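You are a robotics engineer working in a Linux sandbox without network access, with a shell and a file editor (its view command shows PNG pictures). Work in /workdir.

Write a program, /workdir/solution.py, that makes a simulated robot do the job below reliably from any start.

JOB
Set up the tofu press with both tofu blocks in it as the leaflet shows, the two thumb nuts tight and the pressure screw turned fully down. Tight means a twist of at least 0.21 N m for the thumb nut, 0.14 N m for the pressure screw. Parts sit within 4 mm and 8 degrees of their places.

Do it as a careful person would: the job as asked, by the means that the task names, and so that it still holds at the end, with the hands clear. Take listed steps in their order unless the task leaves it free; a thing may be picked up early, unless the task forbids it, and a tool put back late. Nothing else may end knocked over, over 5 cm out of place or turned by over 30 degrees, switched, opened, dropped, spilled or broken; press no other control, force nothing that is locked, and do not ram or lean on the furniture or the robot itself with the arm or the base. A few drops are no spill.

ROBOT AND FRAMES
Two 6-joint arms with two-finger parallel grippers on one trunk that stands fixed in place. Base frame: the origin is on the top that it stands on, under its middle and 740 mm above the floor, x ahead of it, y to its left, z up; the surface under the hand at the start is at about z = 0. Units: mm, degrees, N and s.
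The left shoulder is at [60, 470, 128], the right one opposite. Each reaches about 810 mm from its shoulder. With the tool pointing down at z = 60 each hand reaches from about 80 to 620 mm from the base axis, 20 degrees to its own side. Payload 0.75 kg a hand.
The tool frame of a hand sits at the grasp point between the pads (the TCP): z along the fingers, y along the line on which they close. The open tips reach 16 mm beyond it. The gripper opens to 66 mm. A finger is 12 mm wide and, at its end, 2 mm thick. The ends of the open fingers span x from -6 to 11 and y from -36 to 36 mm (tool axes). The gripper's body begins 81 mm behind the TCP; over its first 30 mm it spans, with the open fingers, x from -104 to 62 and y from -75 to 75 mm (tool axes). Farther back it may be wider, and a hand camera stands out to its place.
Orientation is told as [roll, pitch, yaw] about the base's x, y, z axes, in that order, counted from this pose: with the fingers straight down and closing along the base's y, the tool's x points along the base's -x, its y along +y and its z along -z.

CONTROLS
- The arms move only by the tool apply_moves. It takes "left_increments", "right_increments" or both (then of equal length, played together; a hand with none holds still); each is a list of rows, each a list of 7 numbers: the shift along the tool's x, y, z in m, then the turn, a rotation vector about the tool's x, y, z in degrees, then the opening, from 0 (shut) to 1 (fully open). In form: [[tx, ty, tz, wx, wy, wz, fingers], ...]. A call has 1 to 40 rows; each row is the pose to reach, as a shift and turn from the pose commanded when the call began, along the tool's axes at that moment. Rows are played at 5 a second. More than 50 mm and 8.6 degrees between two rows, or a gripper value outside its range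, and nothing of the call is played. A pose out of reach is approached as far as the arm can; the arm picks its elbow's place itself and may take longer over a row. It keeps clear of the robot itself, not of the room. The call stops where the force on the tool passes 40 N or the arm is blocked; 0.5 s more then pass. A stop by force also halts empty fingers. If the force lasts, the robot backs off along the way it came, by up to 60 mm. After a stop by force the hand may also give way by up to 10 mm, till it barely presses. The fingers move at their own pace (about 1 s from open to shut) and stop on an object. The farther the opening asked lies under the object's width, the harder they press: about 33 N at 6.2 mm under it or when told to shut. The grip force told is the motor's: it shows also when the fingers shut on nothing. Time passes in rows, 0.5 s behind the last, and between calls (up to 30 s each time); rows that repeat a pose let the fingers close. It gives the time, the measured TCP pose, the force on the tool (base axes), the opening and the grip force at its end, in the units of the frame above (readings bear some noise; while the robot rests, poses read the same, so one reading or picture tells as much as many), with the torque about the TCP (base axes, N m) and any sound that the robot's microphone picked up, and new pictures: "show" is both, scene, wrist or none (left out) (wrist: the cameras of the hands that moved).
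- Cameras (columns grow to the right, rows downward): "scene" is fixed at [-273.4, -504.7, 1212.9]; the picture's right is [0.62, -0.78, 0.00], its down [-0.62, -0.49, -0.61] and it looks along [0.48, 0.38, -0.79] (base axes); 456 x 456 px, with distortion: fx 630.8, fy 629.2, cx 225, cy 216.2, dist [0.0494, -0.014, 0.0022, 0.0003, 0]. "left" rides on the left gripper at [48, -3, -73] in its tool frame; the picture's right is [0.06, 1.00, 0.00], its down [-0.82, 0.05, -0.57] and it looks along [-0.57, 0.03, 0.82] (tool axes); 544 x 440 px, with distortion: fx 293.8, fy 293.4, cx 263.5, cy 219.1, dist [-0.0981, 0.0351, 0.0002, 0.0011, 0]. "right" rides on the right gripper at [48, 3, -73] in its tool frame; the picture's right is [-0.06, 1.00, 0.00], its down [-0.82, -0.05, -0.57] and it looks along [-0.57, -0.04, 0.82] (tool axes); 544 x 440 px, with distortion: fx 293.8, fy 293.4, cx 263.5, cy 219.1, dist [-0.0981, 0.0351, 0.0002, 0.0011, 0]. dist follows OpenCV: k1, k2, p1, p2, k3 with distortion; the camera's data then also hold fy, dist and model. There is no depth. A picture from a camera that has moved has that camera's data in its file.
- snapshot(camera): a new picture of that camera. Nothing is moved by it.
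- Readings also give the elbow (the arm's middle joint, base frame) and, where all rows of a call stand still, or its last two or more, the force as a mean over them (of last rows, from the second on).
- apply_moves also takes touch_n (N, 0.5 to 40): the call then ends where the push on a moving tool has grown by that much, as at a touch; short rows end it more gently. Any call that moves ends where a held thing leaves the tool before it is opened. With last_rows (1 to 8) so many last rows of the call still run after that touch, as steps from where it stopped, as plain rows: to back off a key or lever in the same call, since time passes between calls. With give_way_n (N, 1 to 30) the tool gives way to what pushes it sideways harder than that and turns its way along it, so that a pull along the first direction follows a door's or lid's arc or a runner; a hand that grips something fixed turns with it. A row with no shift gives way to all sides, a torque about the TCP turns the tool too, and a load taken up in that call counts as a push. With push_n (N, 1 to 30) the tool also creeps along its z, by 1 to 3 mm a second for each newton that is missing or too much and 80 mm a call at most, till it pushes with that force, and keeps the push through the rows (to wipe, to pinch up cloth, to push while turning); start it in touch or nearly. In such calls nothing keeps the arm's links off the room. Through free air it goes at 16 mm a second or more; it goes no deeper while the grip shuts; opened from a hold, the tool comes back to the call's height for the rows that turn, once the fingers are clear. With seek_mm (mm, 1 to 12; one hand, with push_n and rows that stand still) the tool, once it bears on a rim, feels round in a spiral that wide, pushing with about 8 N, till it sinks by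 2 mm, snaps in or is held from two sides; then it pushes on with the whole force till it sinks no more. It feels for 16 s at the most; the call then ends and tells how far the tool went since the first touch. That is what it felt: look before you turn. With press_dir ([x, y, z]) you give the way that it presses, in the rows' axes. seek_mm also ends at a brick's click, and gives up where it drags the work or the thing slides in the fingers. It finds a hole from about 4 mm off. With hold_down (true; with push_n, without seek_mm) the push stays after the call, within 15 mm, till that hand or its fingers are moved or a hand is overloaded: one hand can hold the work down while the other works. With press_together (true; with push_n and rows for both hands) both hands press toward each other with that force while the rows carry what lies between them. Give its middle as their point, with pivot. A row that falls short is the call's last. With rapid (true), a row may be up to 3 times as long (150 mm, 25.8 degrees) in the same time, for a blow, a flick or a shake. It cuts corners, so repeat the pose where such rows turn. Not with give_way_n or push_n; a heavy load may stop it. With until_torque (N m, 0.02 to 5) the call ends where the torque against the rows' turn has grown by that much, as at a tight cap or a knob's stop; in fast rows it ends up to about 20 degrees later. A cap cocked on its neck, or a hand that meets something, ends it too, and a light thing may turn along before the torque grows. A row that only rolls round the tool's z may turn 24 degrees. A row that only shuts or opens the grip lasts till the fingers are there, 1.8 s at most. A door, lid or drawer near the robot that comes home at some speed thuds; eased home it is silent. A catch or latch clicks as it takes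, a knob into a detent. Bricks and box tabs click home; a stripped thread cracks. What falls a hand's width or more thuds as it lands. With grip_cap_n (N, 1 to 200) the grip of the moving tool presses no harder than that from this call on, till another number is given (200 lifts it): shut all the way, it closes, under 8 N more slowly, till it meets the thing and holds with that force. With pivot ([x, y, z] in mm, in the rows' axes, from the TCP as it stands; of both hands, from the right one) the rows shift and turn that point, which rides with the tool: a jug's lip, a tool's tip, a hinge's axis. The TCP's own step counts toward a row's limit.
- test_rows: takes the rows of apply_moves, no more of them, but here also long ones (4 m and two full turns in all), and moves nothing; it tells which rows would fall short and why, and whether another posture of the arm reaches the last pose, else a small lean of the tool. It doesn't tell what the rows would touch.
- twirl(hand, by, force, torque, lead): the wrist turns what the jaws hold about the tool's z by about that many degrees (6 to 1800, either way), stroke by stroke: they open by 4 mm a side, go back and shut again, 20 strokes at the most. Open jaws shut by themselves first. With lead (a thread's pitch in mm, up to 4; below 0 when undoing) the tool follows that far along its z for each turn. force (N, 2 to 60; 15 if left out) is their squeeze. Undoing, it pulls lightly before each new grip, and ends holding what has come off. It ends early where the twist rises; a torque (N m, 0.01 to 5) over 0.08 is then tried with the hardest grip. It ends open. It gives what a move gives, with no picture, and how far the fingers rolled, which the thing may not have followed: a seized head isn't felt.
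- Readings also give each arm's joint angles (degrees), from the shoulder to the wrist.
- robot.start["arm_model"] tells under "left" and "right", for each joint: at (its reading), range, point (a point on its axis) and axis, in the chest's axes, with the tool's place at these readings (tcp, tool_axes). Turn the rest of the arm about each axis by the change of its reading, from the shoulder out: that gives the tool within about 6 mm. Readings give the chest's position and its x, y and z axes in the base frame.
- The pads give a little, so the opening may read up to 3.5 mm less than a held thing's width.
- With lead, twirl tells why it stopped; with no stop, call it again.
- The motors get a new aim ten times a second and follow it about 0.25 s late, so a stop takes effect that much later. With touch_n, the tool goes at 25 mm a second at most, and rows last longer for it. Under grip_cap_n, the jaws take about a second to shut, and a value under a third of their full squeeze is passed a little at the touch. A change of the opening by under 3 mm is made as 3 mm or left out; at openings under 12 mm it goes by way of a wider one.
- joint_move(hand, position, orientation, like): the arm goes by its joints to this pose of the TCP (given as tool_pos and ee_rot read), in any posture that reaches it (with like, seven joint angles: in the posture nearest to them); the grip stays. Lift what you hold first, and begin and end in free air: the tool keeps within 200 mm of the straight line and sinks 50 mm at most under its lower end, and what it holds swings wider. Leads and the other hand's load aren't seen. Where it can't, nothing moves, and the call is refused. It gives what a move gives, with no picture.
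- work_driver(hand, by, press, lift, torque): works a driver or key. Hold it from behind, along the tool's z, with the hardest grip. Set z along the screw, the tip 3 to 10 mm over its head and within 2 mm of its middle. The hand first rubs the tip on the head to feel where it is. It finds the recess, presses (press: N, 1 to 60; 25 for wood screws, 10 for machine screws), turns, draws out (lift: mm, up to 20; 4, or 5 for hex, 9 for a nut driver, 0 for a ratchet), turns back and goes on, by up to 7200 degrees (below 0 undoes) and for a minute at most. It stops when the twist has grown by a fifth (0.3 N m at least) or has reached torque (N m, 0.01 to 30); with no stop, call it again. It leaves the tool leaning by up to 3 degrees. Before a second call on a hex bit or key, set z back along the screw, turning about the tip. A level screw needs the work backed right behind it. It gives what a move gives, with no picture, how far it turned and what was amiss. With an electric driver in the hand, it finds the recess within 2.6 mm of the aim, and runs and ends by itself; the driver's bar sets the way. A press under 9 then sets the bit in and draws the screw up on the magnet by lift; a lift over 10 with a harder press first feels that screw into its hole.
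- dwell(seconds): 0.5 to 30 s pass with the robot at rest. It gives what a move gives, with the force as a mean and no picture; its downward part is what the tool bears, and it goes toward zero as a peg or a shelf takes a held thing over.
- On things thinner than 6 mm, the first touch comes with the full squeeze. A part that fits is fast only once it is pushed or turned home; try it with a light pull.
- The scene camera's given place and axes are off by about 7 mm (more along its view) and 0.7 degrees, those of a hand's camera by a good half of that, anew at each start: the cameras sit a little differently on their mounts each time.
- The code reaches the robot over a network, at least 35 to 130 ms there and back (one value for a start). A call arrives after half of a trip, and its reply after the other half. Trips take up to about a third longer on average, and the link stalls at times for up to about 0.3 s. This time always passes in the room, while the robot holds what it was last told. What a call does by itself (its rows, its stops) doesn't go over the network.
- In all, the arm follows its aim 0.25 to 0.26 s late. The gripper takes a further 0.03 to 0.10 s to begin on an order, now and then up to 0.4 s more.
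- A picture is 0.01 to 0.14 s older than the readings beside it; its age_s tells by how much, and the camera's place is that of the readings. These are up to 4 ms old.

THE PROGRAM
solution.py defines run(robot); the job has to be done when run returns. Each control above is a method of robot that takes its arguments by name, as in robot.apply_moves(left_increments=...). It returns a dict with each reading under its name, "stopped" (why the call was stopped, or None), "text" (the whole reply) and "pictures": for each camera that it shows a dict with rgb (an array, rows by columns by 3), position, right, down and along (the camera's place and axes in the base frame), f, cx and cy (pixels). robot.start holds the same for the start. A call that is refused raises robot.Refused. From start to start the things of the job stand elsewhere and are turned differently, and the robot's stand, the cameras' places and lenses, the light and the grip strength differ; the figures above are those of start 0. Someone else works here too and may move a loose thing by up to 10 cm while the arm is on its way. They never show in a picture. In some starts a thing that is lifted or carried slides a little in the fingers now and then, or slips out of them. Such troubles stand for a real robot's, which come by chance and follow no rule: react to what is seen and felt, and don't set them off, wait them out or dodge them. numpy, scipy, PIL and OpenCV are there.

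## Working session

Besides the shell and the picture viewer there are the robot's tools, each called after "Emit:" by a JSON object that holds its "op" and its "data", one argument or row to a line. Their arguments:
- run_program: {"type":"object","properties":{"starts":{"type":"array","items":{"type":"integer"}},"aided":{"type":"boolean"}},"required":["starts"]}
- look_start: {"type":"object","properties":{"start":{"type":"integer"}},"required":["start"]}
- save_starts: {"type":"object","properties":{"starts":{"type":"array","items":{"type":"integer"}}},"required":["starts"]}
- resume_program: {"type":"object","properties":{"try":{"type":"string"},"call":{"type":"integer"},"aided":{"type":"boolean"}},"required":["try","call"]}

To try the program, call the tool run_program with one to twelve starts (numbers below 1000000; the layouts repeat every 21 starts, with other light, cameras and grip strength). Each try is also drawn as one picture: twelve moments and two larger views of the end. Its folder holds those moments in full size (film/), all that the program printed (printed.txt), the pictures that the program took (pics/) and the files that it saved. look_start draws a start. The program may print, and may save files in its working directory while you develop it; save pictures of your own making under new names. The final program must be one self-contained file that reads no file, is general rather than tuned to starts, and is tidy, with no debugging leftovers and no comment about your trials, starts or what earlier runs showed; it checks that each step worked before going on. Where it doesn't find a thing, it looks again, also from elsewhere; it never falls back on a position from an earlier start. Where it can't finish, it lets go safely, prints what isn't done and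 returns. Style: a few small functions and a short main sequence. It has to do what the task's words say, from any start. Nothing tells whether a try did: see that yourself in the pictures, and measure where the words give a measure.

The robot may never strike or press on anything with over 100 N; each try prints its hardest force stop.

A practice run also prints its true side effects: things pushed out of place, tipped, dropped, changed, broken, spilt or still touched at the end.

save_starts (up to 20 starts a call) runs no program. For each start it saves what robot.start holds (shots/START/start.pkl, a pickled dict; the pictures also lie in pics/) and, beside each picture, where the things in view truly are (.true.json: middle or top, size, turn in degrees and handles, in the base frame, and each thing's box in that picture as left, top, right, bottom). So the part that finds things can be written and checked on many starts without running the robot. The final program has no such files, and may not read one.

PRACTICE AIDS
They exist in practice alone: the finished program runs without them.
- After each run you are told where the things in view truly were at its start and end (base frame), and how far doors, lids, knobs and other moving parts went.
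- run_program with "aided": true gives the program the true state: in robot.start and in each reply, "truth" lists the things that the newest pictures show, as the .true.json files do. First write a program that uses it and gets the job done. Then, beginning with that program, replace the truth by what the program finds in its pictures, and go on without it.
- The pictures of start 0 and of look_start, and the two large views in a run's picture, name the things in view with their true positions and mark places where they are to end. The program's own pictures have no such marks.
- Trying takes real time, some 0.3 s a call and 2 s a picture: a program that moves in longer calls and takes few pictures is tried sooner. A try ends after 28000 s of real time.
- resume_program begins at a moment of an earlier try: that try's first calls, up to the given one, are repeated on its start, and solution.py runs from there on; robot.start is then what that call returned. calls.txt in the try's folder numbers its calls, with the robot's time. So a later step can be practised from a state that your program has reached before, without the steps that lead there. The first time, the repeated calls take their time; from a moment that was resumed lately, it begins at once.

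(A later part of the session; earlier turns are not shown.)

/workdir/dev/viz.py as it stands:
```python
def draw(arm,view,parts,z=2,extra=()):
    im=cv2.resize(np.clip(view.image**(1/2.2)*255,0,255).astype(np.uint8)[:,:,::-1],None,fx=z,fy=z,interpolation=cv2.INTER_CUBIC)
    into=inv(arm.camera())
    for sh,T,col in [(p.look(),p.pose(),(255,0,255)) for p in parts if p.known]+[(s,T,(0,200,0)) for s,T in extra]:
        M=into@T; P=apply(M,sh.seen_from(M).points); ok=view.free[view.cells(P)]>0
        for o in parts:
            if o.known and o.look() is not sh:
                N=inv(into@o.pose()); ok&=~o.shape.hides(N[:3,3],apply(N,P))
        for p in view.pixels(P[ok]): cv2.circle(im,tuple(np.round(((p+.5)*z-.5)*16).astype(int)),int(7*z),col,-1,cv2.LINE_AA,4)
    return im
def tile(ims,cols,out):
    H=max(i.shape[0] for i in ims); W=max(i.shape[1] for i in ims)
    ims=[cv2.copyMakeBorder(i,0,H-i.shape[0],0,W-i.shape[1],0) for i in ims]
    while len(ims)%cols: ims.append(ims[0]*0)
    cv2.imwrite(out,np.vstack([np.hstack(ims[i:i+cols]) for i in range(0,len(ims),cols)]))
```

```bash
cd /workdir; cat src/b_vision.py
```

```text
# ---------------------------------------------------------------- pictures

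TIP = 16.6
FINGER = np.array([[13.8, 16, -15.4], [7.4, 1.9, 16.6], [7.4, 0, 16.6],
                   [-2.4, -.1, 16.6], [-17.8, 4.2, -25.4]])


class View:
    """One picture of a wrist camera; poses are counted in the camera's axes."""

    def __init__(self, picture):
        self.image = (picture['rgb'].astype(np.float32) / 255) ** 2.2
        self.logs = np.log(cv2.GaussianBlur(picture['rgb'].astype(np.float32), (0, 0), .8) + 12)
        self.focal = np.array([picture['f'], picture.get('fy', picture['f'])])
        self.centre = np.array([picture['cx'], picture['cy']])
        self.lens = picture['dist']
        self.free = np.pad(np.ones(np.subtract(self.image.shape[:2], 8), np.uint8), 4)
        self.edge_maps = lru_cache(None)(self.edge_maps)

    def pixels(self, points):
        depth = np.maximum(points[..., 2], 1e-3)
        x, y = points[..., 0] / depth, points[..., 1] / depth
        r = np.minimum(x * x + y * y, 4)
        k1, k2, p1, p2, k3 = self.lens
        scale = 1 + r * (k1 + r * (k2 + r * k3)) + 2 * (p1 * y + p2 * x)
        return np.stack([x * scale + p2 * r, y * scale + p1 * r], -1) * self.focal + self.centre

    def cells(self, points):
        pixels = np.clip(self.pixels(points) + .5, 0, np.subtract(self.free.shape[::-1], 1))
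        return pixels[..., 1].astype(int), pixels[..., 0].astype(int)

    def mask_fingers(self, mount, opening):
        corners = np.r_[[FINGER[0] + [0, 70, 0]], FINGER, [1.6 * FINGER[4] - .6 * FINGER[3]]]
        outline = np.concatenate([np.linspace(a, b, 6) for a, b in zip(corners, corners[1:])])
        for side in (1, -1):
            pixels = self.pixels(apply(inv(mount), (outline + [0, opening / 2, 0]) * [1, side, 1]))
            pixels = np.r_[pixels, [[pixels[-1, 0], 2000], [pixels[0, 0], 2000]]].astype(np.int32)
            cv2.fillPoly(self.free, [pixels], 0)
            cv2.polylines(self.free, [pixels], True, 0, 7)

    def edge_maps(self, reach):
        """For sixteen directions, how surely such an edge runs within reach of each pixel."""
        if reach:
            disc = cv2.getStructuringElement(cv2.MORPH_ELLIPSE, (2 * reach + 1,) * 2)
            return np.array([cv2.dilate(one, disc) for one in self.edge_maps(0)])
        mean = self.logs.mean(2, keepdims=True)
        vivid = mean + 2.5 * (self.logs - mean)
        gx, gy = (cv2.Sobel(vivid, -1, *order, scale=1 / 8) for order in ((1, 0), (0, 1)))
        ways = 1j * gx - gy
        doubled, rising = (ways ** 2).mean(2), ways.mean(2)
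        sure = self.free / (abs(doubled) + .025 ** 2) / (abs(doubled) + 1e-9)
        turns = np.exp(-1j * np.pi / 8 * np.arange(16)).astype(np.complex64)
        return np.uint8([255 * sure * np.maximum((doubled * turn ** 2).real, 0) ** 2
                         * ((rising * turn).real > 0) for turn in turns])

    def likeness(self, shape, poses):
        """How well the picture has the shape's colour at each of these poses, 0 to 1."""
        cells = self.cells(apply(poses, shape.spots))
        red, green, blue = np.moveaxis(self.logs[cells], -1, 0)
        off = (np.stack([green, red - green, blue - green], -1) - shape.colour[0]) / shape.colour[1]
        free = self.free[cells]
        return ((free / (1 + (off ** 2).sum(-1) / 6)).sum(1) + .45) / (free.sum(1) + .75)

    def rate(self, sight, poses, reach, samples=150):
        """How well edges and colour fit the sight at each of these poses, 0 to 1."""
        thinned = slice(None, None, len(sight.points) // samples + 1)
        points = apply(poses, sight.points[thinned])
        ahead = sight.tangents[thinned] @ poses[:, :3, :3].swapaxes(1, 2)
        way = ahead[..., :2] * points[..., 2:] - points[..., :2] * ahead[..., 2:]
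        bins = np.rint(np.arctan2(way[..., 1], way[..., 0]) * 8 / np.pi).astype(int)
        cells, maps = self.cells(points), self.edge_maps(reach)
        edges = np.maximum(maps[(bins % 16, *cells)], maps[((bins + 8) % 16, *cells)] * sight.doubts[thinned])
        free = self.free[cells]
        count = .85 * free.sum(1) + .15 * free.shape[1] + 1
        return .7 * (edges * free).sum(1) / 255 / count + .3 * self.likeness(sight, poses)

    def polish(self, shape, pose, spread, covers=()):
        """The best rating and pose near this pose; spread is a covariance of the search."""
        root = np.linalg.cholesky(spread + 1e-6 * np.eye(6)).T
        blur = np.sqrt(np.trace(spread[:3, :3])) * self.focal[0] / norm(pose[:3, 3]) / 3
        best = np.zeros(6)
        for scale in (1, .5, .25, .15, .08):
            steps = best + RANDOM.normal(size=(300, 6)) * scale * (np.arange(300) > 0)[:, None]
            sight = shape.seen_from(pose @ twist(*best @ root), covers)
            ratings = self.rate(sight, pose @ twists(steps @ root), int(min(blur * scale, 6)))
            best = steps[(ratings - .003 * (steps ** 2).sum(1)).argmax()]
        pose = pose @ twist(*best @ root)
        return self.rate(shape.seen_from(pose, covers), pose[None], 1)[0], pose

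    def edge_offsets(self, pixels, normals, doubts, reach):
        """Distance along each normal to the nearest clear edge, and that edge's contrast."""
        steps = np.arange(-reach - 1, reach + 1.01, .5)
        line = pixels[:, None] + steps[:, None] * normals[:, None]
        profile = sum(cv2.remap(self.image, np.float32(line + k * normals[:, None, ::-1] * [1, -1]),
                                None, cv2.INTER_CUBIC, borderMode=cv2.BORDER_REPLICATE)
                      for k in (-1, 0, 1))
        change = profile[:, 2:] - profile[:, :-2]
        slope = norm(change, axis=2) * np.where(change.sum(2) > 0, 1, doubts[:, None] ** 2)
        before, peak, after, steps = slope[:, :-2], slope[:, 1:-1], slope[:, 2:], steps[2:-2]
        contrast = peak / (norm(profile[:, 2:-2], axis=2) + .1) * ((peak >= before) & (peak > after))
        best = (np.sqrt(contrast) * np.exp(-(steps / reach) ** 2)).argmax(1)
        before, peak, after, contrast = (a[np.arange(len(best)), best]
                                         for a in (before, peak, after, contrast))
        fine = (before - after) / np.minimum(before - 2 * peak + after, -1e-9)
        return steps[best] + np.clip(fine, -1, 1) / 4, contrast

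    def fit(self, edges, blur, pose, expected, spread, reaches=(4, 3, 3, 3)):
        """Draws edges (points, tangents, doubts) onto those of the picture, starting at pose.

        Gives the pose, the edges' information matrix and gradient there, and the share that fits.
        """
        (points, tangents, doubts), stiffness = edges, inv(spread)
        noise = np.hypot(.3, blur * self.focal[0] / apply(pose, points)[:, 2])
        for reach in reaches:
            pixels = self.pixels(apply(pose, points))
            normals = unit(self.pixels(apply(pose, points + .1 * tangents)) - pixels)[:, ::-1] * [1, -1]
            offsets, contrast = self.edge_offsets(pixels, normals, doubts, reach)
            moved = self.pixels(apply(pose @ twists(.01 * np.eye(6)), points))
            slopes = ((moved - pixels) * normals).sum(-1).T / .01
            clear = np.minimum(contrast / .08, 1) ** 2
            step, pull = np.zeros(6), stiffness @ between(pose, expected)
            for width in np.linspace(reach / 2, 0, 5):
                weights = clear / (1 + ((offsets - slopes @ step) / (noise + width)) ** 2)
                weighted = slopes.T * weights / noise ** 2 / (1 + weights.sum() / 20)
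                step = np.linalg.solve(weighted @ slopes + stiffness, weighted @ offsets + pull)
            pose, offsets = pose @ twist(*step), offsets - slopes @ step
        return pose, weighted @ slopes, weighted @ offsets, np.mean(clear * (abs(offsets) < noise + .7))

    def find_mount(self, given, opening):
        """The camera's true place on the hand, from the outline of the open fingers."""
        pieces = [(np.linspace(.92 * FINGER[a] + .08 * FINGER[b], FINGER[b], 10), FINGER[b] - FINGER[a])
                  for a, b in ((1, 0), (3, 4))]
        pieces.append((np.linspace(FINGER[2], FINGER[3], 7)[1:-1], FINGER[3] - FINGER[2]))
        points = np.concatenate([line for line, _ in pieces]) + [0, opening / 2, 0]
        tangents = unit(np.concatenate([0 * line + way for line, way in pieces]))
        points, tangents = (np.r_[a, a * [1, -1, 1]] for a in (points, tangents))
        shifts = np.array(list(product(range(-10, 11), range(-10, 11), range(-20, 21, 2))))
        placed = apply(inv(given), points) + shifts[:, None]
        outward = np.cross(placed.mean(0), tangents @ given[:3, :3])
        outward *= np.repeat([1, -1, -1, -1, 1, 1], [10, 10, 5] * 2)[:, None]
        inner, outer = (self.logs.mean(2)[self.cells(placed + s * .8 * unit(outward))] for s in (-1, 1))
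        best = shifts[abs(np.clip(outer - inner, -.5, .5).sum(1)).argmax()]
        spread = np.diag(np.repeat([5., .2], 3) ** 2)
        edges = points, tangents, np.ones(len(points))
        return inv(self.fit(edges, .05, twist(*best) @ inv(given), inv(given), spread, (6, 3, 2))[0])


# ---------------------------------------------------------------- what is known

HELD, LYING = (2.5, .5, 2.5, 2, 4, 2), (4, 4, 1.5, .3, .3, 5)
Match = namedtuple('Match', 'share rating points fit')


class Belief:
    """A Kalman filter over the small errors of the arms and of the parts' poses."""

    def __init__(self):
        self.mean, self.spread, self.parts = np.zeros(0), np.zeros((0, 0)), []

    def add(self, sigmas):
        index = len(self.mean) + np.arange(len(sigmas))
        self.mean, self.spread = np.pad(self.mean, (0, len(index))), np.pad(self.spread, (0, len(index)))
        self.forget(index, sigmas)
        return index

    def forget(self, index, sigmas, keep=0.):
        self.mean[index] *= keep
        self.spread[index] *= keep
        self.spread[:, index] *= keep
        self.spread[index, index] += (1 - keep ** 2) * np.square(sigmas)

    def slopes(self, function, mean, index):
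        """A pose as a function of the errors, and its Jacobian."""
        pose, jacobian = function(mean), np.zeros((6, len(mean)))
        for k in index:
            jacobian[:, k] = between(pose, function(mean + .01 * (np.arange(len(mean)) == k))) / .01
        return pose, jacobian

    def update(self, function, index, measured, information, gradient):
        mean = self.mean
        for _ in range(3):
            pose, jacobian = self.slopes(function, mean, index)
            gain = self.spread @ jacobian.T @ inv(np.eye(6) + information @ jacobian @ self.spread @ jacobian.T)
            off = between(measured, pose) + jacobian @ (self.mean - mean)
            mean = self.mean + gain @ (gradient - information @ off)
        spread = self.spread - gain @ information @ jacobian @ self.spread
        self.mean, self.spread = mean, (spread + spread.T) / 2


class Part:
    """A thing of the job: lying somewhere, held by an arm, or set on another part."""

    def __init__(self, belief, name, shape):
        self.belief, self.name, self.shape = belief, name, shape
        self.index, self.anchor, self.carrier, self.lost_at = belief.add(np.ones(6)), None, None, []
        belief.parts.append(self)

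    def put(self, anchor, sigmas=None, carrier=None, slack=None):
        """Takes anchor as the pose on the carrier; slack is how it may shift there by mishap."""
        self.anchor, self.carrier, held = anchor, carrier, isinstance(carrier, Arm)
        self.pivot = twist(z=TIP - 4) if held else twist(*anchor[:3, 3])
        self.slack = np.array(slack or (HELD if held else LYING), float)
        self.belief.forget(self.index, self.slack if sigmas is None else sigmas)

    @property
    def known(self):
        return self.anchor is not None and (not isinstance(self.carrier, Part) or self.carrier.known)

    def lose(self):
        self.lost_at, self.anchor, self.carrier = [self.pose()[:2, 3]], None, None

    def loosen(self, share):
        self.belief.spread[self.index, self.index] += (share * self.slack) ** 2

    def indices(self):
        return np.r_[self.index, self.carrier.indices()] if isinstance(self.carrier, Part) else self.index

    def local(self, mean=None):
        errors = (self.belief.mean if mean is None else mean)[self.index]
        return self.pivot @ twist(*errors) @ inv(self.pivot) @ self.anchor

    def pose(self, mean=None):
        return self.carrier.pose(mean) @ self.local(mean) if self.carrier else self.local(mean)

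    def look(self):
        squeezed = self.shape is TOFU and isinstance(self.carrier, Arm)
        return tofu_shape(round(self.carrier.opening)) if squeezed else self.shape


def observe(arm, view, part):
    """Corrects the belief by the part's edges; false if the part isn't about where it was."""
    belief, index = arm.belief, np.r_[arm.index, part.indices()]
    covers = [(other.look(), inv(arm.camera()) @ other.pose()) for other in belief.parts
              if other.known and other is not part]

    def relative(mean):
        return inv(arm.camera(mean)) @ part.pose(mean)

    def match(shape, spread):
        rating, pose = view.polish(shape, expected, 2 * spread, covers)
        sight = shape.seen_from(pose, covers)
        shown = view.free[view.cells(apply(pose, sight.points))] > 0
        if shown.sum() < 10 or rating < .48:
            return Match(0, rating, shown.sum(), None)
        *fit, share = view.fit([values[shown] for values in sight[:3]], shape.blur, pose, expected, spread)
        return Match(share, rating, shown.sum(), fit)

    expected, jacobian = belief.slopes(relative, belief.mean, index)
    spread = jacobian @ belief.spread @ jacobian.T + 1e-4 * np.eye(6)
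    slack = 4 * jacobian[:, part.index] * part.slack ** 2 @ jacobian[:, part.index].T
    best = match(part.look(), spread)
    if best.share < .75:
        shaded = match(part.look().in_shade(), spread)
        best = shaded if shaded.share > max(best.share + .1, .65) else best
    if best.share < .9:
        moved = match(part.look(), spread + slack)
        if moved.share > .6 and moved.share + moved.rating > best.share + best.rating + .1 + 4 / moved.points:
            best = moved
            part.loosen(2)
    if best.share > .5:
        belief.update(relative, index, *best.fit)
    return best.share > .5


def search(arm, view, shape, rest, middle, allowed):
    """The best rating and pose of a shape that rests in this way around middle, where allowed."""
    into, step = inv(arm.camera()), max(2.5, shape.radius / 9)
    grid = np.array(list(product(np.arange(-260, 260, step), repeat=2))) + middle
    near = into @ twists(np.c_[grid, np.zeros((len(grid), 4))]) @ rest.pose
    grid = grid[allowed(grid) & (view.likeness(shape, near) > .22)]
    reach = int(step * view.focal[0] / norm(apply(into, np.r_[middle, 0])) * .6 + .5)
    seeds = []
    for turn in rest.turns:
        poses = np.tile(twist(rz=turn) @ rest.pose, (len(grid), 1, 1))
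        poses[:, :2, 3] += grid
        poses = into @ poses
        poses = poses[view.likeness(shape, poses) > .3]
        if len(poses):
            ratings = view.rate(shape.seen_from(poses[len(poses) // 2]), poses, min(reach, 8), 60)
            seeds += [(ratings[k], poses[k]) for k in np.argsort(-ratings)[:200 // len(rest.turns)]]
    picks = []
    for _, pose in sorted(seeds, key=lambda seed: -seed[0]):
        if all(norm(between(pose, other)) > 4 * step for other in picks) and len(picks) < 8:
            picks.append(pose)
    spread = np.diag(np.square(rest.slack)) * (step / 5) ** 2
    rating, pose = max((view.polish(shape, pose, spread) for pose in picks),
                       key=lambda found: found[0], default=(0, np.eye(4)))
    return rating, inv(into) @ pose, rest.slack
```

```bash
cd /workdir; cat src/c_arm.py
```

```text
# ---------------------------------------------------------------- the arms

DOWN = twist(ry=180)
LINKS = np.array([[0, 0, 0], [0, 0, 0], [59.55, 0, 300], [0, 0, 200], [0, 0, 100], [0, 0, 104.7]])
AXES = np.eye(3)[[2, 1, 1, 2, 1, 2]]
WRIST, FULL = 199.75, 66.
MASSES = ((1, [10, 0, 200], .8), (2, [0, 0, 130], .32), (3, [0, 0, 60], .41),
          (4, [0, 0, 40], .12), (5, [-22, 0, 10], .65))
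LIMITS = np.array([[-170, -100, 8, -165, 12, -168], [170, 66, 172, 165, 122, 168]])
GIVE = np.array([.49, .16, .25, .5, .3, 1.])
FRICTION = np.array([.22, .58, .34, .06, .06, .27])
STILL = np.array([.015, .02, .025, .05, .04, .08])
STRAY = np.array([.8, .8, 1., .15, .15, .15])


class Failed(Exception):
    """A step didn't work out."""


def pose_of(position, axes):
    pose = np.eye(4)
    pose[:3, :3], pose[:3, 3] = Rotation.from_matrix(axes).as_matrix(), position
    return pose


class Arm:
    """One arm: its kinematics with the errors learnt so far, its motion and its camera."""

    def __init__(self, robot, side, belief):
        self.robot, self.side, self.belief = robot, side, belief
        self.shoulder = np.array([60., 470. if side == 'left' else -470., 128.])
        self.bias = belief.add([.5, .6, .7, 1.5, 1.5, 3, 1, 1, 2])
        self.stray = belief.add(STRAY)
        self.seat = belief.add([.3, .15, .3, .25, .25, .25])
        self.sag = belief.add([.01, .01, .01, 1., 1., .01])
        self.index = np.r_[self.bias, self.stray, self.seat, self.sag]
        self.read(robot.start)
        picture = robot.start['pictures'][side]
        self.given = inv(self.chain(self.joints)[-1]) @ self.place_of(picture)
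        self.mount = View(picture).find_mount(self.given, self.opening)
        self.looked, self.ways, self.held, self.took_at = self.pose(), np.zeros(6), None, None
        self.command, self.grip = self.lead(self.joints), FULL

    @staticmethod
    def place_of(picture):
        return pose_of(picture['position'], np.c_[picture['right'], picture['down'], picture['along']])

    def chain(self, joints):
        frames = [twist(*self.shoulder)]
        for link, axis, angle in zip(LINKS, AXES, joints):
            frames.append(frames[-1] @ twist(*link, *axis * angle))
        return frames[1:] + [frames[-1] @ twist(z=WRIST - LINKS[5, 2])]

    def solve(self, pose):
        """Joint angles of a pose of the tool."""
        wrist = pose[:3, 3] - WRIST * pose[:3, 2] - self.shoulder
        span, upper, lower = norm(wrist), norm(LINKS[2]), 300.
        slope = np.arccos(wrist[2] / span)
        lift, drop = (np.arccos(np.clip((a * a + span * span - b * b) / (2 * a * span), -1, 1))
                      for a, b in ((upper, lower), (lower, upper)))
        waist, shoulder = np.arctan2(wrist[1], wrist[0]), slope - lift - np.arcsin(LINKS[2, 0] / upper)
        forearm = Rotation.from_euler('ZY', [waist, slope + drop])
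        rolls = (forearm.inv() * Rotation.from_matrix(pose[:3, :3])).as_euler('ZYZ')
        return np.degrees([waist, shoulder, slope + drop - shoulder, *rolls])

    def pose(self, mean=None):
        """Where the tool truly is."""
        mean = self.belief.mean if mean is None else mean
        pose = self.chain(self.joints + mean[self.bias[:6]] + mean[self.sag] * self.load)[-1]
        pose[:3, :3] = twist(*mean[self.stray])[:3, :3] @ pose[:3, :3]
        pose[:3, 3] += mean[self.bias[6:]] + mean[self.stray[:3]]
        return pose

    def camera(self, mean=None):
        mean = self.belief.mean if mean is None else mean
        return self.pose(mean) @ twist(z=TIP) @ twist(*mean[self.seat]) @ twist(z=-TIP) @ self.mount

    def read(self, reply):
        axes = Rotation.from_euler('xyz', reply[self.side + '_ee_rot'], degrees=True).as_matrix()
        self.joints = self.solve(pose_of(reply[self.side + '_tool_pos'], axes @ DOWN[:3, :3]))
        self.opening, self.squeeze = reply[self.side + '_opening'], reply[self.side + '_grasp_force']
        self.load = self.torques(self.joints)

    def look(self):
        picture = self.robot.snapshot(camera=self.side)['pictures'][self.side]
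        self.joints = self.solve(self.place_of(picture) @ inv(self.given))
        way = norm(between(self.looked, self.pose()))
        self.belief.forget(self.stray, STRAY, .98 * np.exp(-way / 500))
        self.looked = self.pose()
        view = View(picture)
        view.mask_fingers(self.mount, self.opening)
        return view

    def aim(self, goal):
        """The joint readings at which the tool is truly at goal."""
        mean, goal = self.belief.mean, goal.copy()
        goal[:3, 3] -= mean[self.bias[6:]] + mean[self.stray[:3]]
        goal[:3, :3] = twist(*mean[self.stray])[:3, :3].T @ goal[:3, :3]
        joints = self.solve(goal) - mean[self.bias[:6]]
        return joints - mean[self.sag] * self.torques(joints)

    def reaches(self, goal, span=592):
        joints = self.aim(goal)
        return (norm(goal[:3, 3] - WRIST * goal[:3, 2] - self.shoulder) < span
                and (LIMITS[0] < joints).all() and (joints < LIMITS[1]).all())

    def torques(self, joints):
        """What the joints bear of the arm's own weight, in N m."""
        frames, torque = np.array(self.chain(joints)), np.zeros(6)
        axes = np.einsum('kij,kj->ki', frames[:6, :3, :3], AXES)
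        for last, at, mass in MASSES:
            levers = apply(frames[last], np.array(at, float)) - frames[:6, :3, 3]
            torque += (levers[:, 1] * axes[:, 0] - levers[:, 0] * axes[:, 1]) * mass * .00981 * (np.arange(6) <= last)
        return torque

    def lead(self, joints):
        """The command that holds these joint angles against weight and friction."""
        return joints + GIVE * self.torques(joints) + FRICTION * self.ways

    def line(self, start, end, step):
        """Joint angles along a straight line of the tool that starts and ends gently."""
        a, b = self.chain(start)[-1], self.chain(end)[-1]
        turns = [self.chain(start + (end - start) * s)[-1] for s in np.linspace(0, 1, 7)]
        turn = max(norm(between(one, two)[3:]) for one, two in zip(turns, turns[1:])) * 6
        rows = int(1 + 1.5 * max(norm(between(a, b)[:3]) / step, turn / 7))
        path = []
        for s in np.linspace(0, 1, rows + 1)[1:]:
            s = s * s * (3 - 2 * s)
            pose = self.chain(start + (end - start) * s)[-1]
            pose[:3, 3] = a[:3, 3] + (b - a)[:3, 3] * s
            path.append(self.solve(pose))
        return path

    def rows(self, commands):
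        origin = self.chain(self.command)[-1]
        return [between(origin, self.chain(row)[-1]) for row in commands]

    def ask(self, control, rows, **options):
        rows = [[*map(float, row / np.repeat([1000, 1], 3)), min(self.grip / FULL, 1)] for row in rows]
        try:
            return control(**{self.side + '_increments': rows}, **options)
        except self.robot.Refused as why:
            raise Failed(f'the {self.side} arm refused to move: {why}')

    def allows(self, goal):
        """Asks the robot whether the arm comes down to goal without meeting its own body."""
        path = [*np.linspace(self.joints, self.aim(twist(z=120) @ goal), 5)[2:], self.aim(goal)]
        return 'fall short' not in self.ask(self.robot.test_rows, self.rows(map(self.lead, path)))['text']

    def play(self, rows, command, harmless='torque', **options):
        reply = self.ask(self.robot.apply_moves, rows, **options)
        self.read(reply)
        self.command = self.joints.copy() if reply['stopped'] else command
        if reply['stopped'] and harmless not in reply['stopped']:
            raise Failed(f'the {self.side} arm was stopped: {reply["stopped"]}')
        return reply

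    def move(self, *goals, step=40., free=True, extra=0.):
        """Moves through the goals; free says that the tool touches nothing as it starts."""
        if free:
            self.command, self.ways = self.lead(self.joints), np.zeros(6)
        path, commands = [self.joints], []
        for goal in goals:
            path += self.line(path[-1], self.aim(goal), step)
        last = self.joints
        for joints in path[1:] + path[-1:]:
            moves = abs(joints - last) > STILL
            self.ways, last = np.where(moves, np.sign(joints - last), self.ways), np.where(moves, joints, last)
            commands.append(self.lead(last) + extra)
        commands[:0] = np.linspace(self.command, commands[0], 2 + int(abs(commands[0] - self.command).max() / 4))[1:-1]
        for first in range(0, len(commands), 40):
            batch = commands[first:first + 40]
            self.play(self.rows(batch), batch[-1])

    def miss(self, goal, point):
        return apply(goal, point) - apply(self.pose(), point)

    def steer(self, goal, point, way, step):
        """Takes a step along way while the wrist, whose joints stick least, keeps the point on course."""
        tool, miss = self.pose(), self.miss(goal, point)
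        wrist = apply(tool, -WRIST * UP)
        lever = apply(tool, point) - wrist
        aside = miss - way * (miss @ lever) / (way @ lever)
        turn = np.degrees(np.cross(lever, aside)) / (lever @ lever) + tool[:3, 2] * between(tool, goal)[5]
        swung = twist(*wrist, *turn) @ twist(*-wrist) @ tool
        if norm(between(swung, goal)[3:5]) > 1.2 and miss @ way > 12:
            swung, aside = twist(*-way * (miss @ way)) @ goal, 0 * aside
        self.move(twist(*way * (step - aside @ way)) @ swung if step else swung)

    def glide(self, goal, point=ORIGIN, way=-UP):
        """Brings a point of the tool along way to its goal in short steps; false if it is held up."""
        lag = 0.
        while (left := self.miss(goal, point) @ way) > 1.2 and lag < 4.5:
            step = max(left / np.ceil(left / 5), 2.2)
            self.steer(goal, point, way, step)
            lag = max(lag + step - left + self.miss(goal, point) @ way - .5, 0)
        return left < 2

    def roll(self, angle, step=24., **options):
        """Turns the last joint to this reading."""
        by = angle - self.command[5]
        rows = np.linspace(0, by, int(abs(by) / step) + 2)[1:, None] * np.eye(6)[5]
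        self.ways[5] = np.sign(by)
        return self.play(rows, self.command + rows[-1], **options)

    def fingers(self, opening, **options):
        self.grip = float(np.clip(opening, 0, FULL))
        self.play(np.zeros((2, 6)), self.command, 'left the tool', **options)
```

```bash
cd /workdir; cat src/d_skills.py
```

```text
# ---------------------------------------------------------------- getting about and looking

def hand_points(opening):
    """Points on the fingers and on the hand's body, in the tool frame."""
    sections = np.array([[-2.4, 7.4, 2.5, TIP], [-14, 14, 16, -15], [-22, 18, 28, -50]])
    cuts = np.concatenate([np.linspace(a, b, 6) for a, b in zip(sections, sections[1:])])
    fingers = [[x, side * (opening / 2 + y), z] for *xs, thick, z in cuts
               for x in (*xs, np.mean(xs)) for y in (0, thick) for side in (1, -1)]
    body = [*product(np.linspace(-104, 62, 12), (-22, 0, 22), (-81, -115)),
            *product((-30, 0, 30), np.linspace(-75, 75, 11), (-81, -115)),
            *product((-40, 40), (-40, 40), (-150, -200, -250))]
    return np.array(fingers + body)


def clearance(arm, tool, opening, skip=()):
    """Room between the hand at this pose, with what it holds, and all that is known."""
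    points = apply(tool, hand_points(opening))
    room = [np.hypot(points[:, 0], points[:, 1]).min() - 20, points[-150:, 2].min() - 15, points[:, 2].min() - 8]
    if arm.held:
        points = np.r_[points, apply(tool @ arm.held.local(), arm.held.shape.points)]
    for part in arm.belief.parts:
        if part.known and part is not arm.held and part not in skip:
            room.append(part.shape.distance(apply(inv(part.pose()), points)))
    return min(room)


def raised(pose, height):
    return twist(z=max(height - pose[2, 3], 0)) @ pose


def travel(arm, goal, lowest=110.):
    """Goes to goal, passing over whatever stands in between."""
    start, step = arm.pose(), 25. if arm.held else 45.
    if norm((goal - start)[:2, 3]) < 30 and norm(between(start, goal)[3:]) < 20:
        return arm.move(goal, step=step)
    for height in np.arange(lowest, 280, 20):
        up, over = raised(start, height), raised(goal, height)
        path = arm.line(arm.aim(up), arm.aim(over), 45)
        if all(clearance(arm, arm.chain(joints)[-1], arm.opening) > 16 for joints in path[1:-1]):
            break
    arm.move(up, over, goal, step=step)


def viewpoint(arm, spot, height, roll=0.):
    """A pose from which the camera sees the spot, leaning no more than the reach demands."""
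    way = heading(np.subtract(spot, arm.shoulder[:2]))
    for lean in range(0, 61, 6):
        pose = (twist(*spot, rz=way) @ twist(ry=-lean) @ twist(z=height, rz=roll)
                @ DOWN @ twist(x=.17 * height))
        if arm.reaches(pose, 560):
            break
    return pose


def see(arm, *parts):
    """Takes a picture; tells for each part if it is about where it was thought to be."""
    view = arm.look()
    return [part.known and observe(arm, view, part) for part in parts]


def spot(arm, view, part, middle, least):
    """Searches a picture for a part whose place isn't known."""
    def allowed(grid):
        free = norm(grid, axis=1) > 70
        for other in arm.belief.parts:
            if other.known and other is not arm.held and {part.shape, other.shape} != {SCREW, HOLDER}:
                free &= (norm(grid - other.pose()[:2, 3], axis=1) > 20) | (part.shape is BASE)
        return free

    rating, pose, slack = max((search(arm, view, part.shape, rest, middle, allowed)
                               for rest in RESTS.get(part.shape, [Rest(twist(z=4))])), key=lambda found: found[0])
    if rating > least:
        part.put(pose, slack=slack)
        if not observe(arm, view, part):
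            part.anchor = None


def locate(arm, wanted, places, others=()):
    """Looks from one place after another until the wanted part is found, noting others on the way."""
    for least, roll, height in ((.72, 0, 260), (.68, 60, 200), (.62, -60, 230)):
        for middle in [*wanted.lost_at, *places]:
            travel(arm, viewpoint(arm, middle, height, roll), 200)
            view = arm.look()
            for part in sorted(dict.fromkeys([wanted, *others]), key=lambda part: not part.known):
                if part.anchor is None:
                    spot(arm, view, part, middle, least if part is wanted else .72)
                elif not part.carrier:
                    observe(arm, view, part)
            if wanted.known:
                return
    raise Failed(f'the {wanted.name} is nowhere to be seen')


def park(arm):
    travel(arm, twist(260, .9 * arm.shoulder[1], 260) @ DOWN, 200)


# ---------------------------------------------------------------- taking and placing

def from_above(depth, x=0., sides=(0,), turns=(0, 180)):
    """Grasps with the fingertips at this height of the part."""
    return [twist(rz=turn) @ twist(x, side, depth + TIP) @ DOWN for turn in turns for side in sides]


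ROUND = range(0, 360, 15)
Grip = namedtuple('Grip', 'grasps width opening')
GRIPS = {
    PAN: Grip(from_above(10.5, -25, (40.5, -40.5)), 2, 18),
    MOLD: Grip(from_above(48, 0, (32.75, -32.75)), 4.5, 20),
    TOFU: Grip(from_above(29, 1), 48, 66),
    PLATE: Grip(from_above(16, 2, turns=(90, 270)), 25.5, 40),
    BAR: Grip(from_above(7), 32, 45),
    WASHER: Grip(from_above(-1.5, 2, turns=(-12, 0, 12, 168, 180, 192)), 24, 36),
    NUT: Grip(from_above(5, 2, turns=range(15, 360, 30)), 28, 44),
    SCREW: Grip(from_above(-6, 2, turns=ROUND), 38, 54)}
ASLANT = [twist(rz=turn) @ twist(ry=-slant) @ DOWN @ twist(-2, 0, 7.5 - TIP)
          for slant in (35, 55, 65, 75) for turn in range(0, 360, 9)]


def best_of(arm, options, tool_of, opening, skip, penalty):
    """The option whose tool pose has room around it and needs little rolling of the wrist."""
    def merit(option):
        tool = tool_of(option)
        joints, outreach = arm.aim(tool), apply(tool, hand_points(opening))[:, 0].max()
        return (min(clearance(arm, tool, opening, skip), 8) - abs(joints[5]) / 90 - abs(joints[3]) / 90
                - max(35 - joints[4], 0) / 8 - max(outreach - 520, 0) / 30 - penalty(tool))

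    options = [option for option in options if arm.reaches(tool_of(option), 600)]
    for option in sorted(options, key=merit, reverse=True):
        if arm.allows(tool_of(option) @ twist(z=4)):
            return option
    raise Failed(f'the {arm.side} arm has no way to reach there')


def grips(arm, part):
    return (abs(arm.opening - GRIPS[part.shape].width + .5) < {TOFU: 8, PAN: 1.2}.get(part.shape, 3)
            and arm.squeeze > 1.2)


def pinch(arm, part, force=200):
    """Shuts the fingers on the part; tofu is met slowly and only just held."""
    for opening in (57, 53, 49, 45) if part.shape is TOFU else (0, 0):
        arm.fingers(opening, grip_cap_n=6 if part.shape is TOFU else force)
    if not grips(arm, part):
        raise Failed(f'the fingers shut to {arm.opening:.0f} mm on the {part.name}')


def take(arm, part, grasps=None, penalty=lambda tool: 0):
    usual, _, opening = GRIPS[part.shape]
    grasp = best_of(arm, grasps or usual, lambda grasp: part.pose() @ grasp, opening, [part], penalty)
    others = [other for other in arm.belief.parts if other is not part and other.known
              and norm((other.pose() - part.pose())[:2, 3]) < 110]
    for back, arm.grip in ((62, FULL), (26, opening + 6)):
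        travel(arm, part.pose() @ grasp @ twist(z=-back))
        if not see(arm, part, *others)[0]:
            part.lose()
            raise Failed(f'the {part.name} is no longer there')
    goal, arm.grip = part.pose() @ grasp, opening
    if not arm.glide(goal, way=goal[:3, 2]) and norm(between(arm.pose(), goal)[:3]) > 5:
        raise Failed(f'the fingers could not get round the {part.name}')
    pinch(arm, part)
    x, _, z, _, pitch, _ = between(arm.pose(), goal)
    part.put(twist(x, 0, z, ry=pitch) @ inv(grasp), (.4, .2, .3, *[1.8 if part.shape in (PAN, MOLD, TOFU) else .6] * 3), arm)
    arm.held, arm.took_at = part, arm.pose()
    arm.move(twist(z=40) @ arm.pose(), step=15)
    check_held(arm)


def check_held(arm, *marks):
    """Looks at the held part; tells if any of these other parts is seen too."""
    *shown, held = see(arm, *marks, arm.held)
    if not held:
        raise Failed(f'the {arm.held.name} is not seen in the fingers')
    return any(shown)


def release(arm):
    part, arm.held = arm.held, None
    part.put(part.pose())
    arm.fingers(max(GRIPS[part.shape].width + 10, 16))
    arm.fingers(arm.grip)


# The seat is a pose on the last of the marks; entry is the height over it at which the rim is met.
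Place = namedtuple('Place', 'marks seat entry')


def seated(place):
    return place.marks[-1].pose() @ place.seat


def over(arm, place, height):
    """The tool pose that holds the part at this height over its seat."""
    return twist(z=height) @ seated(place) @ inv(arm.held.local())


def best_way_round(arm, place):
    """Turns the seat so that the hand has room and its camera faces the marks."""
    def penalty(tool):
        blind = max(apply(inv(tool), place.marks[0].pose()[:3, 3])[0], 0) / 15
        wound = max(arm.aim(tool)[5] + 20, 0) / 10 * (arm.held.shape in (NUT, SCREW))
        return blind + wound if tool[2, 2] < -.9 else 0

    turns = ROUND if arm.held.shape in (WASHER, NUT, SCREW) else (0, 180)
    places = [place._replace(seat=place.seat @ twist(rz=turn)) for turn in turns]
    return best_of(arm, places, lambda one: over(arm, one, one.entry + 10), arm.opening, [], penalty)


def lower(arm, place, height, trims=0):
    """Lowers the held part toward this height over its seat and tells how high it then is."""
    goal, foot = over(arm, place, height), apply(arm.held.local(), UP * arm.held.shape.points[:, 2].min())
    arm.glide(goal, foot)
    for _ in range(trims):
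        if norm(arm.miss(goal, foot)[:2]) > .8:
            arm.steer(goal, foot, -UP, 0)
    return (arm.held.pose() - seated(place))[2, 3]


def line_up(arm, place):
    """Brings the held part just over the rim, looking twice on the way."""
    place.marks[0].loosen(.2)
    aslant = over(arm, place, 0)[2, 2] > -.9
    travel(arm, over(arm, place, place.entry + 38) @ twist(z=-15 * aslant, ry=28 * aslant))
    if not check_held(arm, *place.marks):
        arm.move(twist(z=70) @ arm.pose())
        arm.move(arm.pose() @ twist(y=np.copysign(60, arm.held.local()[1, 3])))
        if not check_held(arm, *place.marks):
            raise Failed(f'the {place.marks[-1].name} is not where it was')
        travel(arm, over(arm, place, place.entry + 38))
    arm.move(over(arm, place, place.entry + 22))
    lower(arm, place, place.entry + 6)
    check_held(arm, *place.marks)


def attempts(arm, place):
    """Lines the held part up again and again, feeling around its place after the first tries."""
    place = best_way_round(arm, place)
    for aside in ((0, 0), (0, 0), (1.5, 0), (-1.5, 0), (0, 1.5), (0, -1.5)):
        aimed = place._replace(seat=place.seat @ twist(*aside))
        line_up(arm, aimed)
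        yield place, aimed
        arm.move(twist(z=20) @ arm.pose(), free=False)
    raise Failed(f'the {arm.held.name} does not go in')


def insert(arm, place, drop=0.):
    """Lowers the held part past the rim and lets it go at this height over its seat."""
    for place, aimed in attempts(arm, place):
        if lower(arm, aimed, place.entry - 6) < place.entry - 2.5:
            lower(arm, place, drop, 2)
            release(arm)
            arm.move(arm.pose() @ twist(z=-45), step=20, free=False)
            return place


def offset(arm, part, place):
    """Looks how far the part is off its seat."""
    place.marks[0].loosen(.2)
    part.put(place.seat, (1.5, 1.5, .7, .3, .3, 1.5), place.marks[-1], (3, 3, 3, 3, 3, 3))
    arm.fingers(FULL)
    for back in (0, 50):
        if back:
            arm.move(arm.pose() @ twist(z=-back))
        if see(arm, *place.marks, part)[-1]:
            return between(seated(place), part.pose())
    part.lose()
    raise Failed(f'the {part.name} is not in its place')


def confirm(arm, part, place, height=3.5):
    off, within = offset(arm, part, place), {TOFU: 6, MOLD: 2.2}.get(part.shape, 3)
    if norm(off[:2]) > within or abs(off[2]) > height or norm(off[3:5]) > 3:
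        raise Failed(f'the {part.name} does not sit right')
    part.slack = np.array([1, 1, .1, .1, .1, 1]) * (1.5 if part.shape in (MOLD, TOFU, PLATE) else .3)


# ---------------------------------------------------------------- threads

STROKE = 160


def start_nut(arm, place):
    """Sets the held nut on its stud, turns it, and lets go once it withstands a light pull."""
    for place, aimed in attempts(arm, place):
        lower(arm, aimed, place.entry - 7)
        arm.roll(STROKE, until_torque=.15)
        before = arm.pose()
        arm.move(twist(z=7) @ before, free=False)
        if (arm.pose() - before)[2, 3] < 3:
            arm.move(before, free=False)
            release(arm)
            arm.move(twist(z=25) @ arm.pose(), free=False)
            return


def regrip(arm, part, place, force):
    """Takes the nut or screw anew with the wrist wound back."""
    grasp, height = GRIPS[part.shape].grasps[0], (part.pose() - seated(place))[2, 3]
    arm.grip = GRIPS[part.shape].opening + 4
    upright = seated(place) @ twist(z=height + 18) @ grasp
    arm.move(upright @ twist(rz=heading((inv(upright) @ arm.pose())[:, 0])), free=False)
    arm.roll(-STROKE)
    place.marks[0].loosen(.3)
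    part.put(twist(z=height) @ place.seat, (.4, .4, 2, .3, .3, 15), place.marks[-1], (1, 1, 4, 1, 1, 1))
    if not see(arm, *place.marks, part)[-1]:
        raise Failed(f'the {part.name} is not seen on its thread')
    axis = twist(*part.pose()[:3, 3] + UP * grasp[2, 3]) @ DOWN
    goal = axis @ twist(rz=heading((inv(axis) @ arm.pose())[:, 0]))
    arm.glide(goal)
    pinch(arm, part, force)


def bears(arm, torque):
    """Turns on in small steps with the hardest grip; true once the twist reaches torque."""
    arm.fingers(0, grip_cap_n=200)
    for _ in range(int(min(STROKE + 6 - arm.command[5], 60) / 3)):
        moment = arm.roll(arm.command[5] + 3)[arm.side + '_moment'][2]
        if moment > torque + .2:
            arm.roll(arm.joints[5])
            return True
    return False


def tighten(arm, part, place, torque):
    """Turns a nut or screw down, stroke by stroke, until it is on its seat and bears this torque."""
    grasps, _, opening = GRIPS[part.shape]
    above = seated(place) @ twist(z=(part.pose() - seated(place))[2, 3] + 30)
    travel(arm, above @ best_of(arm, grasps, lambda grasp: above @ grasp, opening, [part], lambda tool: 0))
    for _ in range(16):
        regrip(arm, part, place, 16)
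        tight = arm.roll(STROKE - 10, until_torque=.12)['stopped'] and bears(arm, torque)
        arm.fingers(GRIPS[part.shape].opening + 4)
        if tight:
            arm.move(twist(z=40) @ arm.pose(), step=20, free=False)
            return confirm(arm, part, place, height=1.5)
    raise Failed(f'the {part.name} does not get tight')
```

```bash
cd /workdir; cat src/e_job.py; cat dev/hooks.py dev/build.sh
```

```text
# ---------------------------------------------------------------- the job

MIDDLE = ((300, 30), (230, -20), (380, 60))
TRAYS = {'left': ((350, 320), (430, 300), (260, 320), (350, 200), (350, 430)),
         'right': ((350, -270), (450, -250), (230, -230), (400, -370), (420, -140), (150, -200))}
POST_GOALS = np.array([[148., -10], [332., -12]])


class Bench:
    def __init__(self, robot):
        belief = Belief()
        self.left, self.right = Arm(robot, 'left', belief), Arm(robot, 'right', belief)
        self.base, self.pan, self.mold, self.plate, self.bar, self.screw, self.holder = (
            Part(belief, *kind) for kind in (
                ('base', BASE), ('drip pan', PAN), ('mold', MOLD), ('pressing plate', PLATE),
                ('cross bar', BAR), ('pressure screw', SCREW), ('screw holder', HOLDER)))
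        self.tofus, self.washers, self.nuts = (
            [Part(belief, *kind), Part(belief, *kind)] for kind in (
                ('tofu block', TOFU), ('washer', WASHER), ('thumb nut', NUT)))
        self.stock = {self.left: [self.pan, self.mold, *self.tofus],
                      self.right: [self.plate, self.bar, *self.washers, *self.nuts, self.screw, self.holder]}


def study_base(arm, base, rolls):
    """Looks at the base from several sides, which also teaches the arm's errors."""
    arm.grip = FULL
    locate(arm, base, MIDDLE)
    for roll in rolls:
        travel(arm, viewpoint(arm, base.pose()[:2, 3], 215, roll), 200)
        if not see(arm, base)[0]:
            base.anchor = None
            locate(arm, base, MIDDLE)


def posts_of(base):
    posts = apply(base.pose(), np.array([[-POST, 0, 0], [POST, 0, 0]]))[:, :2]
    return min(posts, posts[::-1], key=lambda pair: norm(pair - POST_GOALS, axis=1).sum())


def drag_post(arm, base, which):
    post = posts_of(base)[which]
    way = heading((post + POST_GOALS[which]) / 2 - arm.shoulder[:2])
    lean = twist(z=84, rz=way) @ twist(ry=-22) @ DOWN @ twist(-2, 0, -8)
    travel(arm, twist(*post, 95) @ lean, 200)
    if not see(arm, base)[0]:
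        return
    post, before = posts_of(base)[which], base.pose()
    arm.grip = 40
    arm.move(twist(*post, 75) @ lean)
    arm.move(twist(*post, 14) @ lean, step=20)
    arm.glide(twist(*post) @ lean)
    arm.fingers(0, grip_cap_n=200)
    arm.fingers(0)
    if arm.opening > 9:
        goal, extra = twist(*POST_GOALS[which]) @ lean, np.zeros(6)
        for _ in range(6):
            arm.move(goal, step=12, free=False, extra=extra)
            if norm((arm.pose() - goal)[:2, 3]) < 3:
                break
            extra += .75 * (arm.aim(goal) - arm.joints)
        arm.move(arm.pose(), free=False)
    arm.fingers(40)
    arm.fingers(FULL)
    moved = (arm.pose() @ inv(lean))[:2, 3]
    arm.move(twist(z=100) @ arm.pose())
    base.anchor = None
    travel(arm, viewpoint(arm, (before[:2, 3] + (moved - post) / 2), 240), 200)
    locate(arm, base, [before[:2, 3] + (moved - post) / 2, *MIDDLE])


def draw_base_near(bench):
    arm, base = bench.left, bench.base
    park(bench.right)
    study_base(arm, base, (70, -50))
    which = 0
    for _ in range(10):
        misses = norm(posts_of(base) - POST_GOALS, axis=1)
        if misses.max() < 9:
            return
        which = which if misses[which] > 6 else 1 - which
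        drag_post(arm, base, which)
        which = 1 - which
    raise Failed('the base could not be drawn within reach')


def fetch(bench, arm, part, *how):
    if arm.held is part:
        return
    if not part.known:
        locate(arm, part, TRAYS[arm.side] + MIDDLE, bench.stock[arm])
    take(arm, part, *how)


def stack(bench, arm, part, place, drop=0.):
    fetch(bench, arm, part)
    confirm(arm, part, insert(arm, place, drop))


def change_hands(bench):
    park(bench.left)
    study_base(bench.right, bench.base, (0, 80, -60))


def fasten(bench, part, place, torque):
    arm = bench.right
    if not part.known or part is arm.held or norm((part.pose() - seated(place))[:2, 3]) > 5:
        if part.shape is NUT:
            fetch(bench, arm, part)
            start_nut(arm, place)
        else:
            fetch(bench, arm, part, ASLANT, lambda tool: 8 * abs(tool[2, 1]) - 8 * tool[2, 2])
            insert(arm, place, 8)
    tighten(arm, part, place, torque)


def steps(b):
    left, right, on_base, in_mold, on_bar = b.left, b.right, [b.base], [b.base, b.mold], [b.base, b.bar]
    return [
        ('base', lambda: draw_base_near(b)),
        ('drip pan', lambda: stack(b, left, b.pan, Place(on_base, twist(z=BED), 9))),
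        ('mold', lambda: stack(b, left, b.mold, Place(on_base, twist(z=BED + PAN_FLOOR), 15))),
        ('first tofu block', lambda: stack(b, left, b.tofus[0], Place(in_mold, twist(26, 0, MOLD_FLOOR), 54), 8)),
        ('second tofu block', lambda: stack(b, left, b.tofus[1], Place(in_mold, twist(-26, 0, MOLD_FLOOR), 54), 8)),
        ('hands', lambda: change_hands(b)),
        ('pressing plate', lambda: stack(b, right, b.plate, Place(in_mold, twist(z=MOLD_FLOOR + 40), 14))),
        ('cross bar', lambda: stack(b, right, b.bar, Place(on_base, twist(z=SHOULDER), 28.5))),
        ('first washer', lambda: stack(b, right, b.washers[0], Place(on_bar, twist(POST, 0, 16), 12.5), 4)),
        ('second washer', lambda: stack(b, right, b.washers[1], Place(on_bar, twist(-POST, 0, 16), 12.5), 4)),
        ('first nut', lambda: fasten(b, b.nuts[0], Place(on_bar, twist(POST, 0, 20), 8.5), .21)),
        ('second nut', lambda: fasten(b, b.nuts[1], Place(on_bar, twist(-POST, 0, 20), 8.5), .21)),
        ('pressure screw', lambda: fasten(b, b.screw, Place(on_bar, twist(z=41.5), 24), .14)),
    ]


def put_back(arm):
    """Sets the held part down where it was taken, to be looked for anew."""
    part = arm.held
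    if arm.opening > .8 and arm.squeeze > 1.2:
        travel(arm, twist(z=30) @ arm.took_at)
        arm.glide(arm.took_at)
    release(arm)
    part.lose()
    arm.move(twist(z=50) @ arm.pose(), step=15, free=False)


def recover(arm):
    """Gets the hand clear, keeping a part only if it is still seen in the fingers."""
    if arm.held is None:
        arm.fingers(arm.opening + 12)
    if arm.pose()[2, 3] < 220:
        arm.move(twist(z=50) @ arm.pose(), step=15)
    if arm.held and not (grips(arm, arm.held) and see(arm, arm.held)[0]):
        put_back(arm)


def manage(bench, name, step):
    for _ in range(4):
        try:
            step()
            return True
        except Failed as why:
            print(f'{name}: {why}')
            for arm in (bench.left, bench.right):
                recover(arm)
    return False


def run(robot):
    bench = Bench(robot)
    for name, step in steps(bench):
        if not manage(bench, name, step):
            break

# ================= development hooks
import pickle, traceback, time, os
np.set_printoptions(precision=1,suppress=True,linewidth=200)
exec(open('/workdir/dev/viz.py').read())
class Proxy:
    def __init__(s,r): s.r=r; s.n=0; s.start=r.start; s.Refused=r.Refused; s.truth=[]; s.out=open('trace.txt','w')
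    def __getattr__(s,k):
        f=getattr(s.r,k)
        def g(**kw):
            s.n+=1; rep=f(**kw); s.truth=rep.get('truth') or s.truth
            if k=='snapshot': s.pic=rep['pictures'][kw['camera']]
            elif k=='test_rows': T('test',rep['text'][:90])
            else:
                h=kw.get('hand') or ('left' if 'left_increments' in kw else 'right')
                extra=[l for l in rep['text'].split('\n') if not l.startswith(('t:','stops so','left_','right_','chest','left joints','right joints'))]
                T(k[:5],h[0],np.array(rep[h+'_tool_pos']),'F',np.array(rep[h+'_ft_force']),'M',rep[h+'_moment'][2],'op',rep[h+'_opening'],rep[h+'_grasp_force'],{a:b for a,b in kw.items() if 'incr' not in a and a!='hand'} or '',*extra)
            return rep
        return g
PX=None
def T(*a): _print(PX.n,*a,file=PX.out,flush=True)
_print=print
def print(*a):
    T('>>',*a)
    if LOUD: _print(PX.n,*a)
Q=[]
_polish=View.polish; _fit=View.fit
def polish(*a): r=_polish(*a); Q.append('r%.2f'%r[0]); return r
def fit(*a): r=_fit(*a); Q.append('s%.2f/%d'%(r[3],len(a[1][0]))); return r
View.polish=polish; View.fit=fit
_observe=observe
def observe(arm,view,part):
    Q.clear(); b4=part.local(); ok=_observe(arm,view,part)
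    if ok or Q!=['r0.18']*2: T('   obs',part.name,ok,*Q,'shift',between(b4,part.local()),'at',part.pose()[:3,3])
    return ok
_lower=lower
def lower(arm,place,h,*a):
    r=_lower(arm,place,h,*a); T('>> lowered',arm.held.name,h,(arm.held.pose()-seated(place))[:3,3],between(arm.held.pose(),seated(place))[3:]); return r
_offset=offset
def offset(arm,part,place):
    r=_offset(arm,part,place); T('>> off',part.name,r); return r
_regrip=regrip
def regrip(arm,part,place,*a):
    r=_regrip(arm,part,place,*a); T('>> regrip',(part.pose()-seated(place))[:3,3]); return r
_posts=posts_of
def posts_of(b): r=_posts(b); T('   posts',r.ravel()); return r
_glide=Arm.glide
def glide(s,goal,point=ORIGIN,way=-UP):
    r=_glide(s,goal,point,way); T('   glide',r,apply(goal,point)-apply(s.pose(),point),between(s.pose(),goal)[3:]); return r
Arm.glide=glide
_search=search
def search(arm,view,shape,*a):
    r=_search(arm,view,shape,*a); T('   search',[k for k,v in globals().items() if v is shape][0],round(r[0],2),r[1][:3,3]); return r
_look=Arm.look; LAST=[]
def flush():
    while LAST:
        arm,view,n,pic,truth=LAST.pop(); pickle.dump(dict(n=n,pic=pic,truth=truth,side=arm.side,cam=arm.camera(),tcp=arm.pose(),mount=arm.mount,opening=arm.opening,parts=[(p.name,p.pose(),isinstance(p.carrier,Arm)) for p in arm.belief.parts if p.known]),open('l%04d.pkl'%n,'wb')); cv2.imwrite('v%04d.jpg'%n,draw(arm,view,arm.belief.parts,1.5),[1,85])
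def look(s):
    flush(); v=_look(s); T('   bias',s.belief.mean[s.bias],s.belief.mean[s.sag][3:5]); LAST.append((s,v,PX.n,PX.pic,PX.truth)); return v
Arm.look=look
_play=Arm.play
def play(s,*a,**k): flush(); return _play(s,*a,**k)
Arm.play=play
NAMES='BASE PAN MOLD TOFU PLATE BAR WASHER NUT SCREW HOLDER'.split()
def save(b,k):
    st={'n':PX.n,'k':k,'mean':b.left.belief.mean,'spread':b.left.belief.spread,
        'arms':[{a:v for a,v in vars(x).items() if a not in('robot','belief','held')} for x in(b.left,b.right)],
        'parts':[{a:((getattr(v,'side',None) or b.left.belief.parts.index(v)+1) if a=='carrier' and v else v) for a,v in vars(p).items() if a not in('belief','shape')} for p in b.left.belief.parts]}
    pickle.dump(st,open('ck%d.pkl'%k,'wb'))
def load(path):
    st=pickle.load(open(path,'rb')); PX.start=pickle.load(open('/workdir/shots/0/start.pkl','rb')); b=Bench(PX); B=b.left.belief
    B.mean,B.spread=st['mean'],st['spread']
    if 'sag' not in st['arms'][0]:
        for d,x in zip(st['arms'],(b.left,b.right)): d['sag']=B.add([.01,.01,.01,1,1,.01]); d['index']=np.r_[d['index'],d['sag']]; d['load']=x.torques(d['joints'])
    for x,d in zip((b.left,b.right),st['arms']): vars(x).update(d)
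    for p,d in zip(B.parts,st['parts']):
        vars(p).update(d)
        if isinstance(p.carrier,str): p.carrier=getattr(b,p.carrier); p.carrier.held=p
        elif p.carrier: p.carrier=B.parts[p.carrier-1]
    PX.n=st['n']; return b,st['k']
def run(robot):
    global PX; PX=Proxy(robot)
    b,k0=load(RESUME) if RESUME else (Bench(PX),0)
    try:
        for k,(name,step) in list(enumerate(steps(b)))[k0:STOP]:
            save(b,k); print('== step',k,name)
            if not manage(b,name,step): break
        save(b,STOP); print('== end')
        if 'after' in globals(): after(b)
    except Exception: _print(PX.n,traceback.format_exc()[-700:])
    flush()
#!/bin/bash
# usage: build.sh [stop] [resume.pkl] [extra.py]
cd /workdir; cat src/[a-e]_*.py > solution.py
echo "STOP=${1:-99}; RESUME='${2:+/workdir/$2}'; LOUD=${LOUD:-1}" >> solution.py
cat dev/hooks.py $3 >> solution.py
[ -n "$2" ] && python3 -c "import pickle;print('resume at call',pickle.load(open('$2','rb'))['n'])"
python3 -m py_compile solution.py
```

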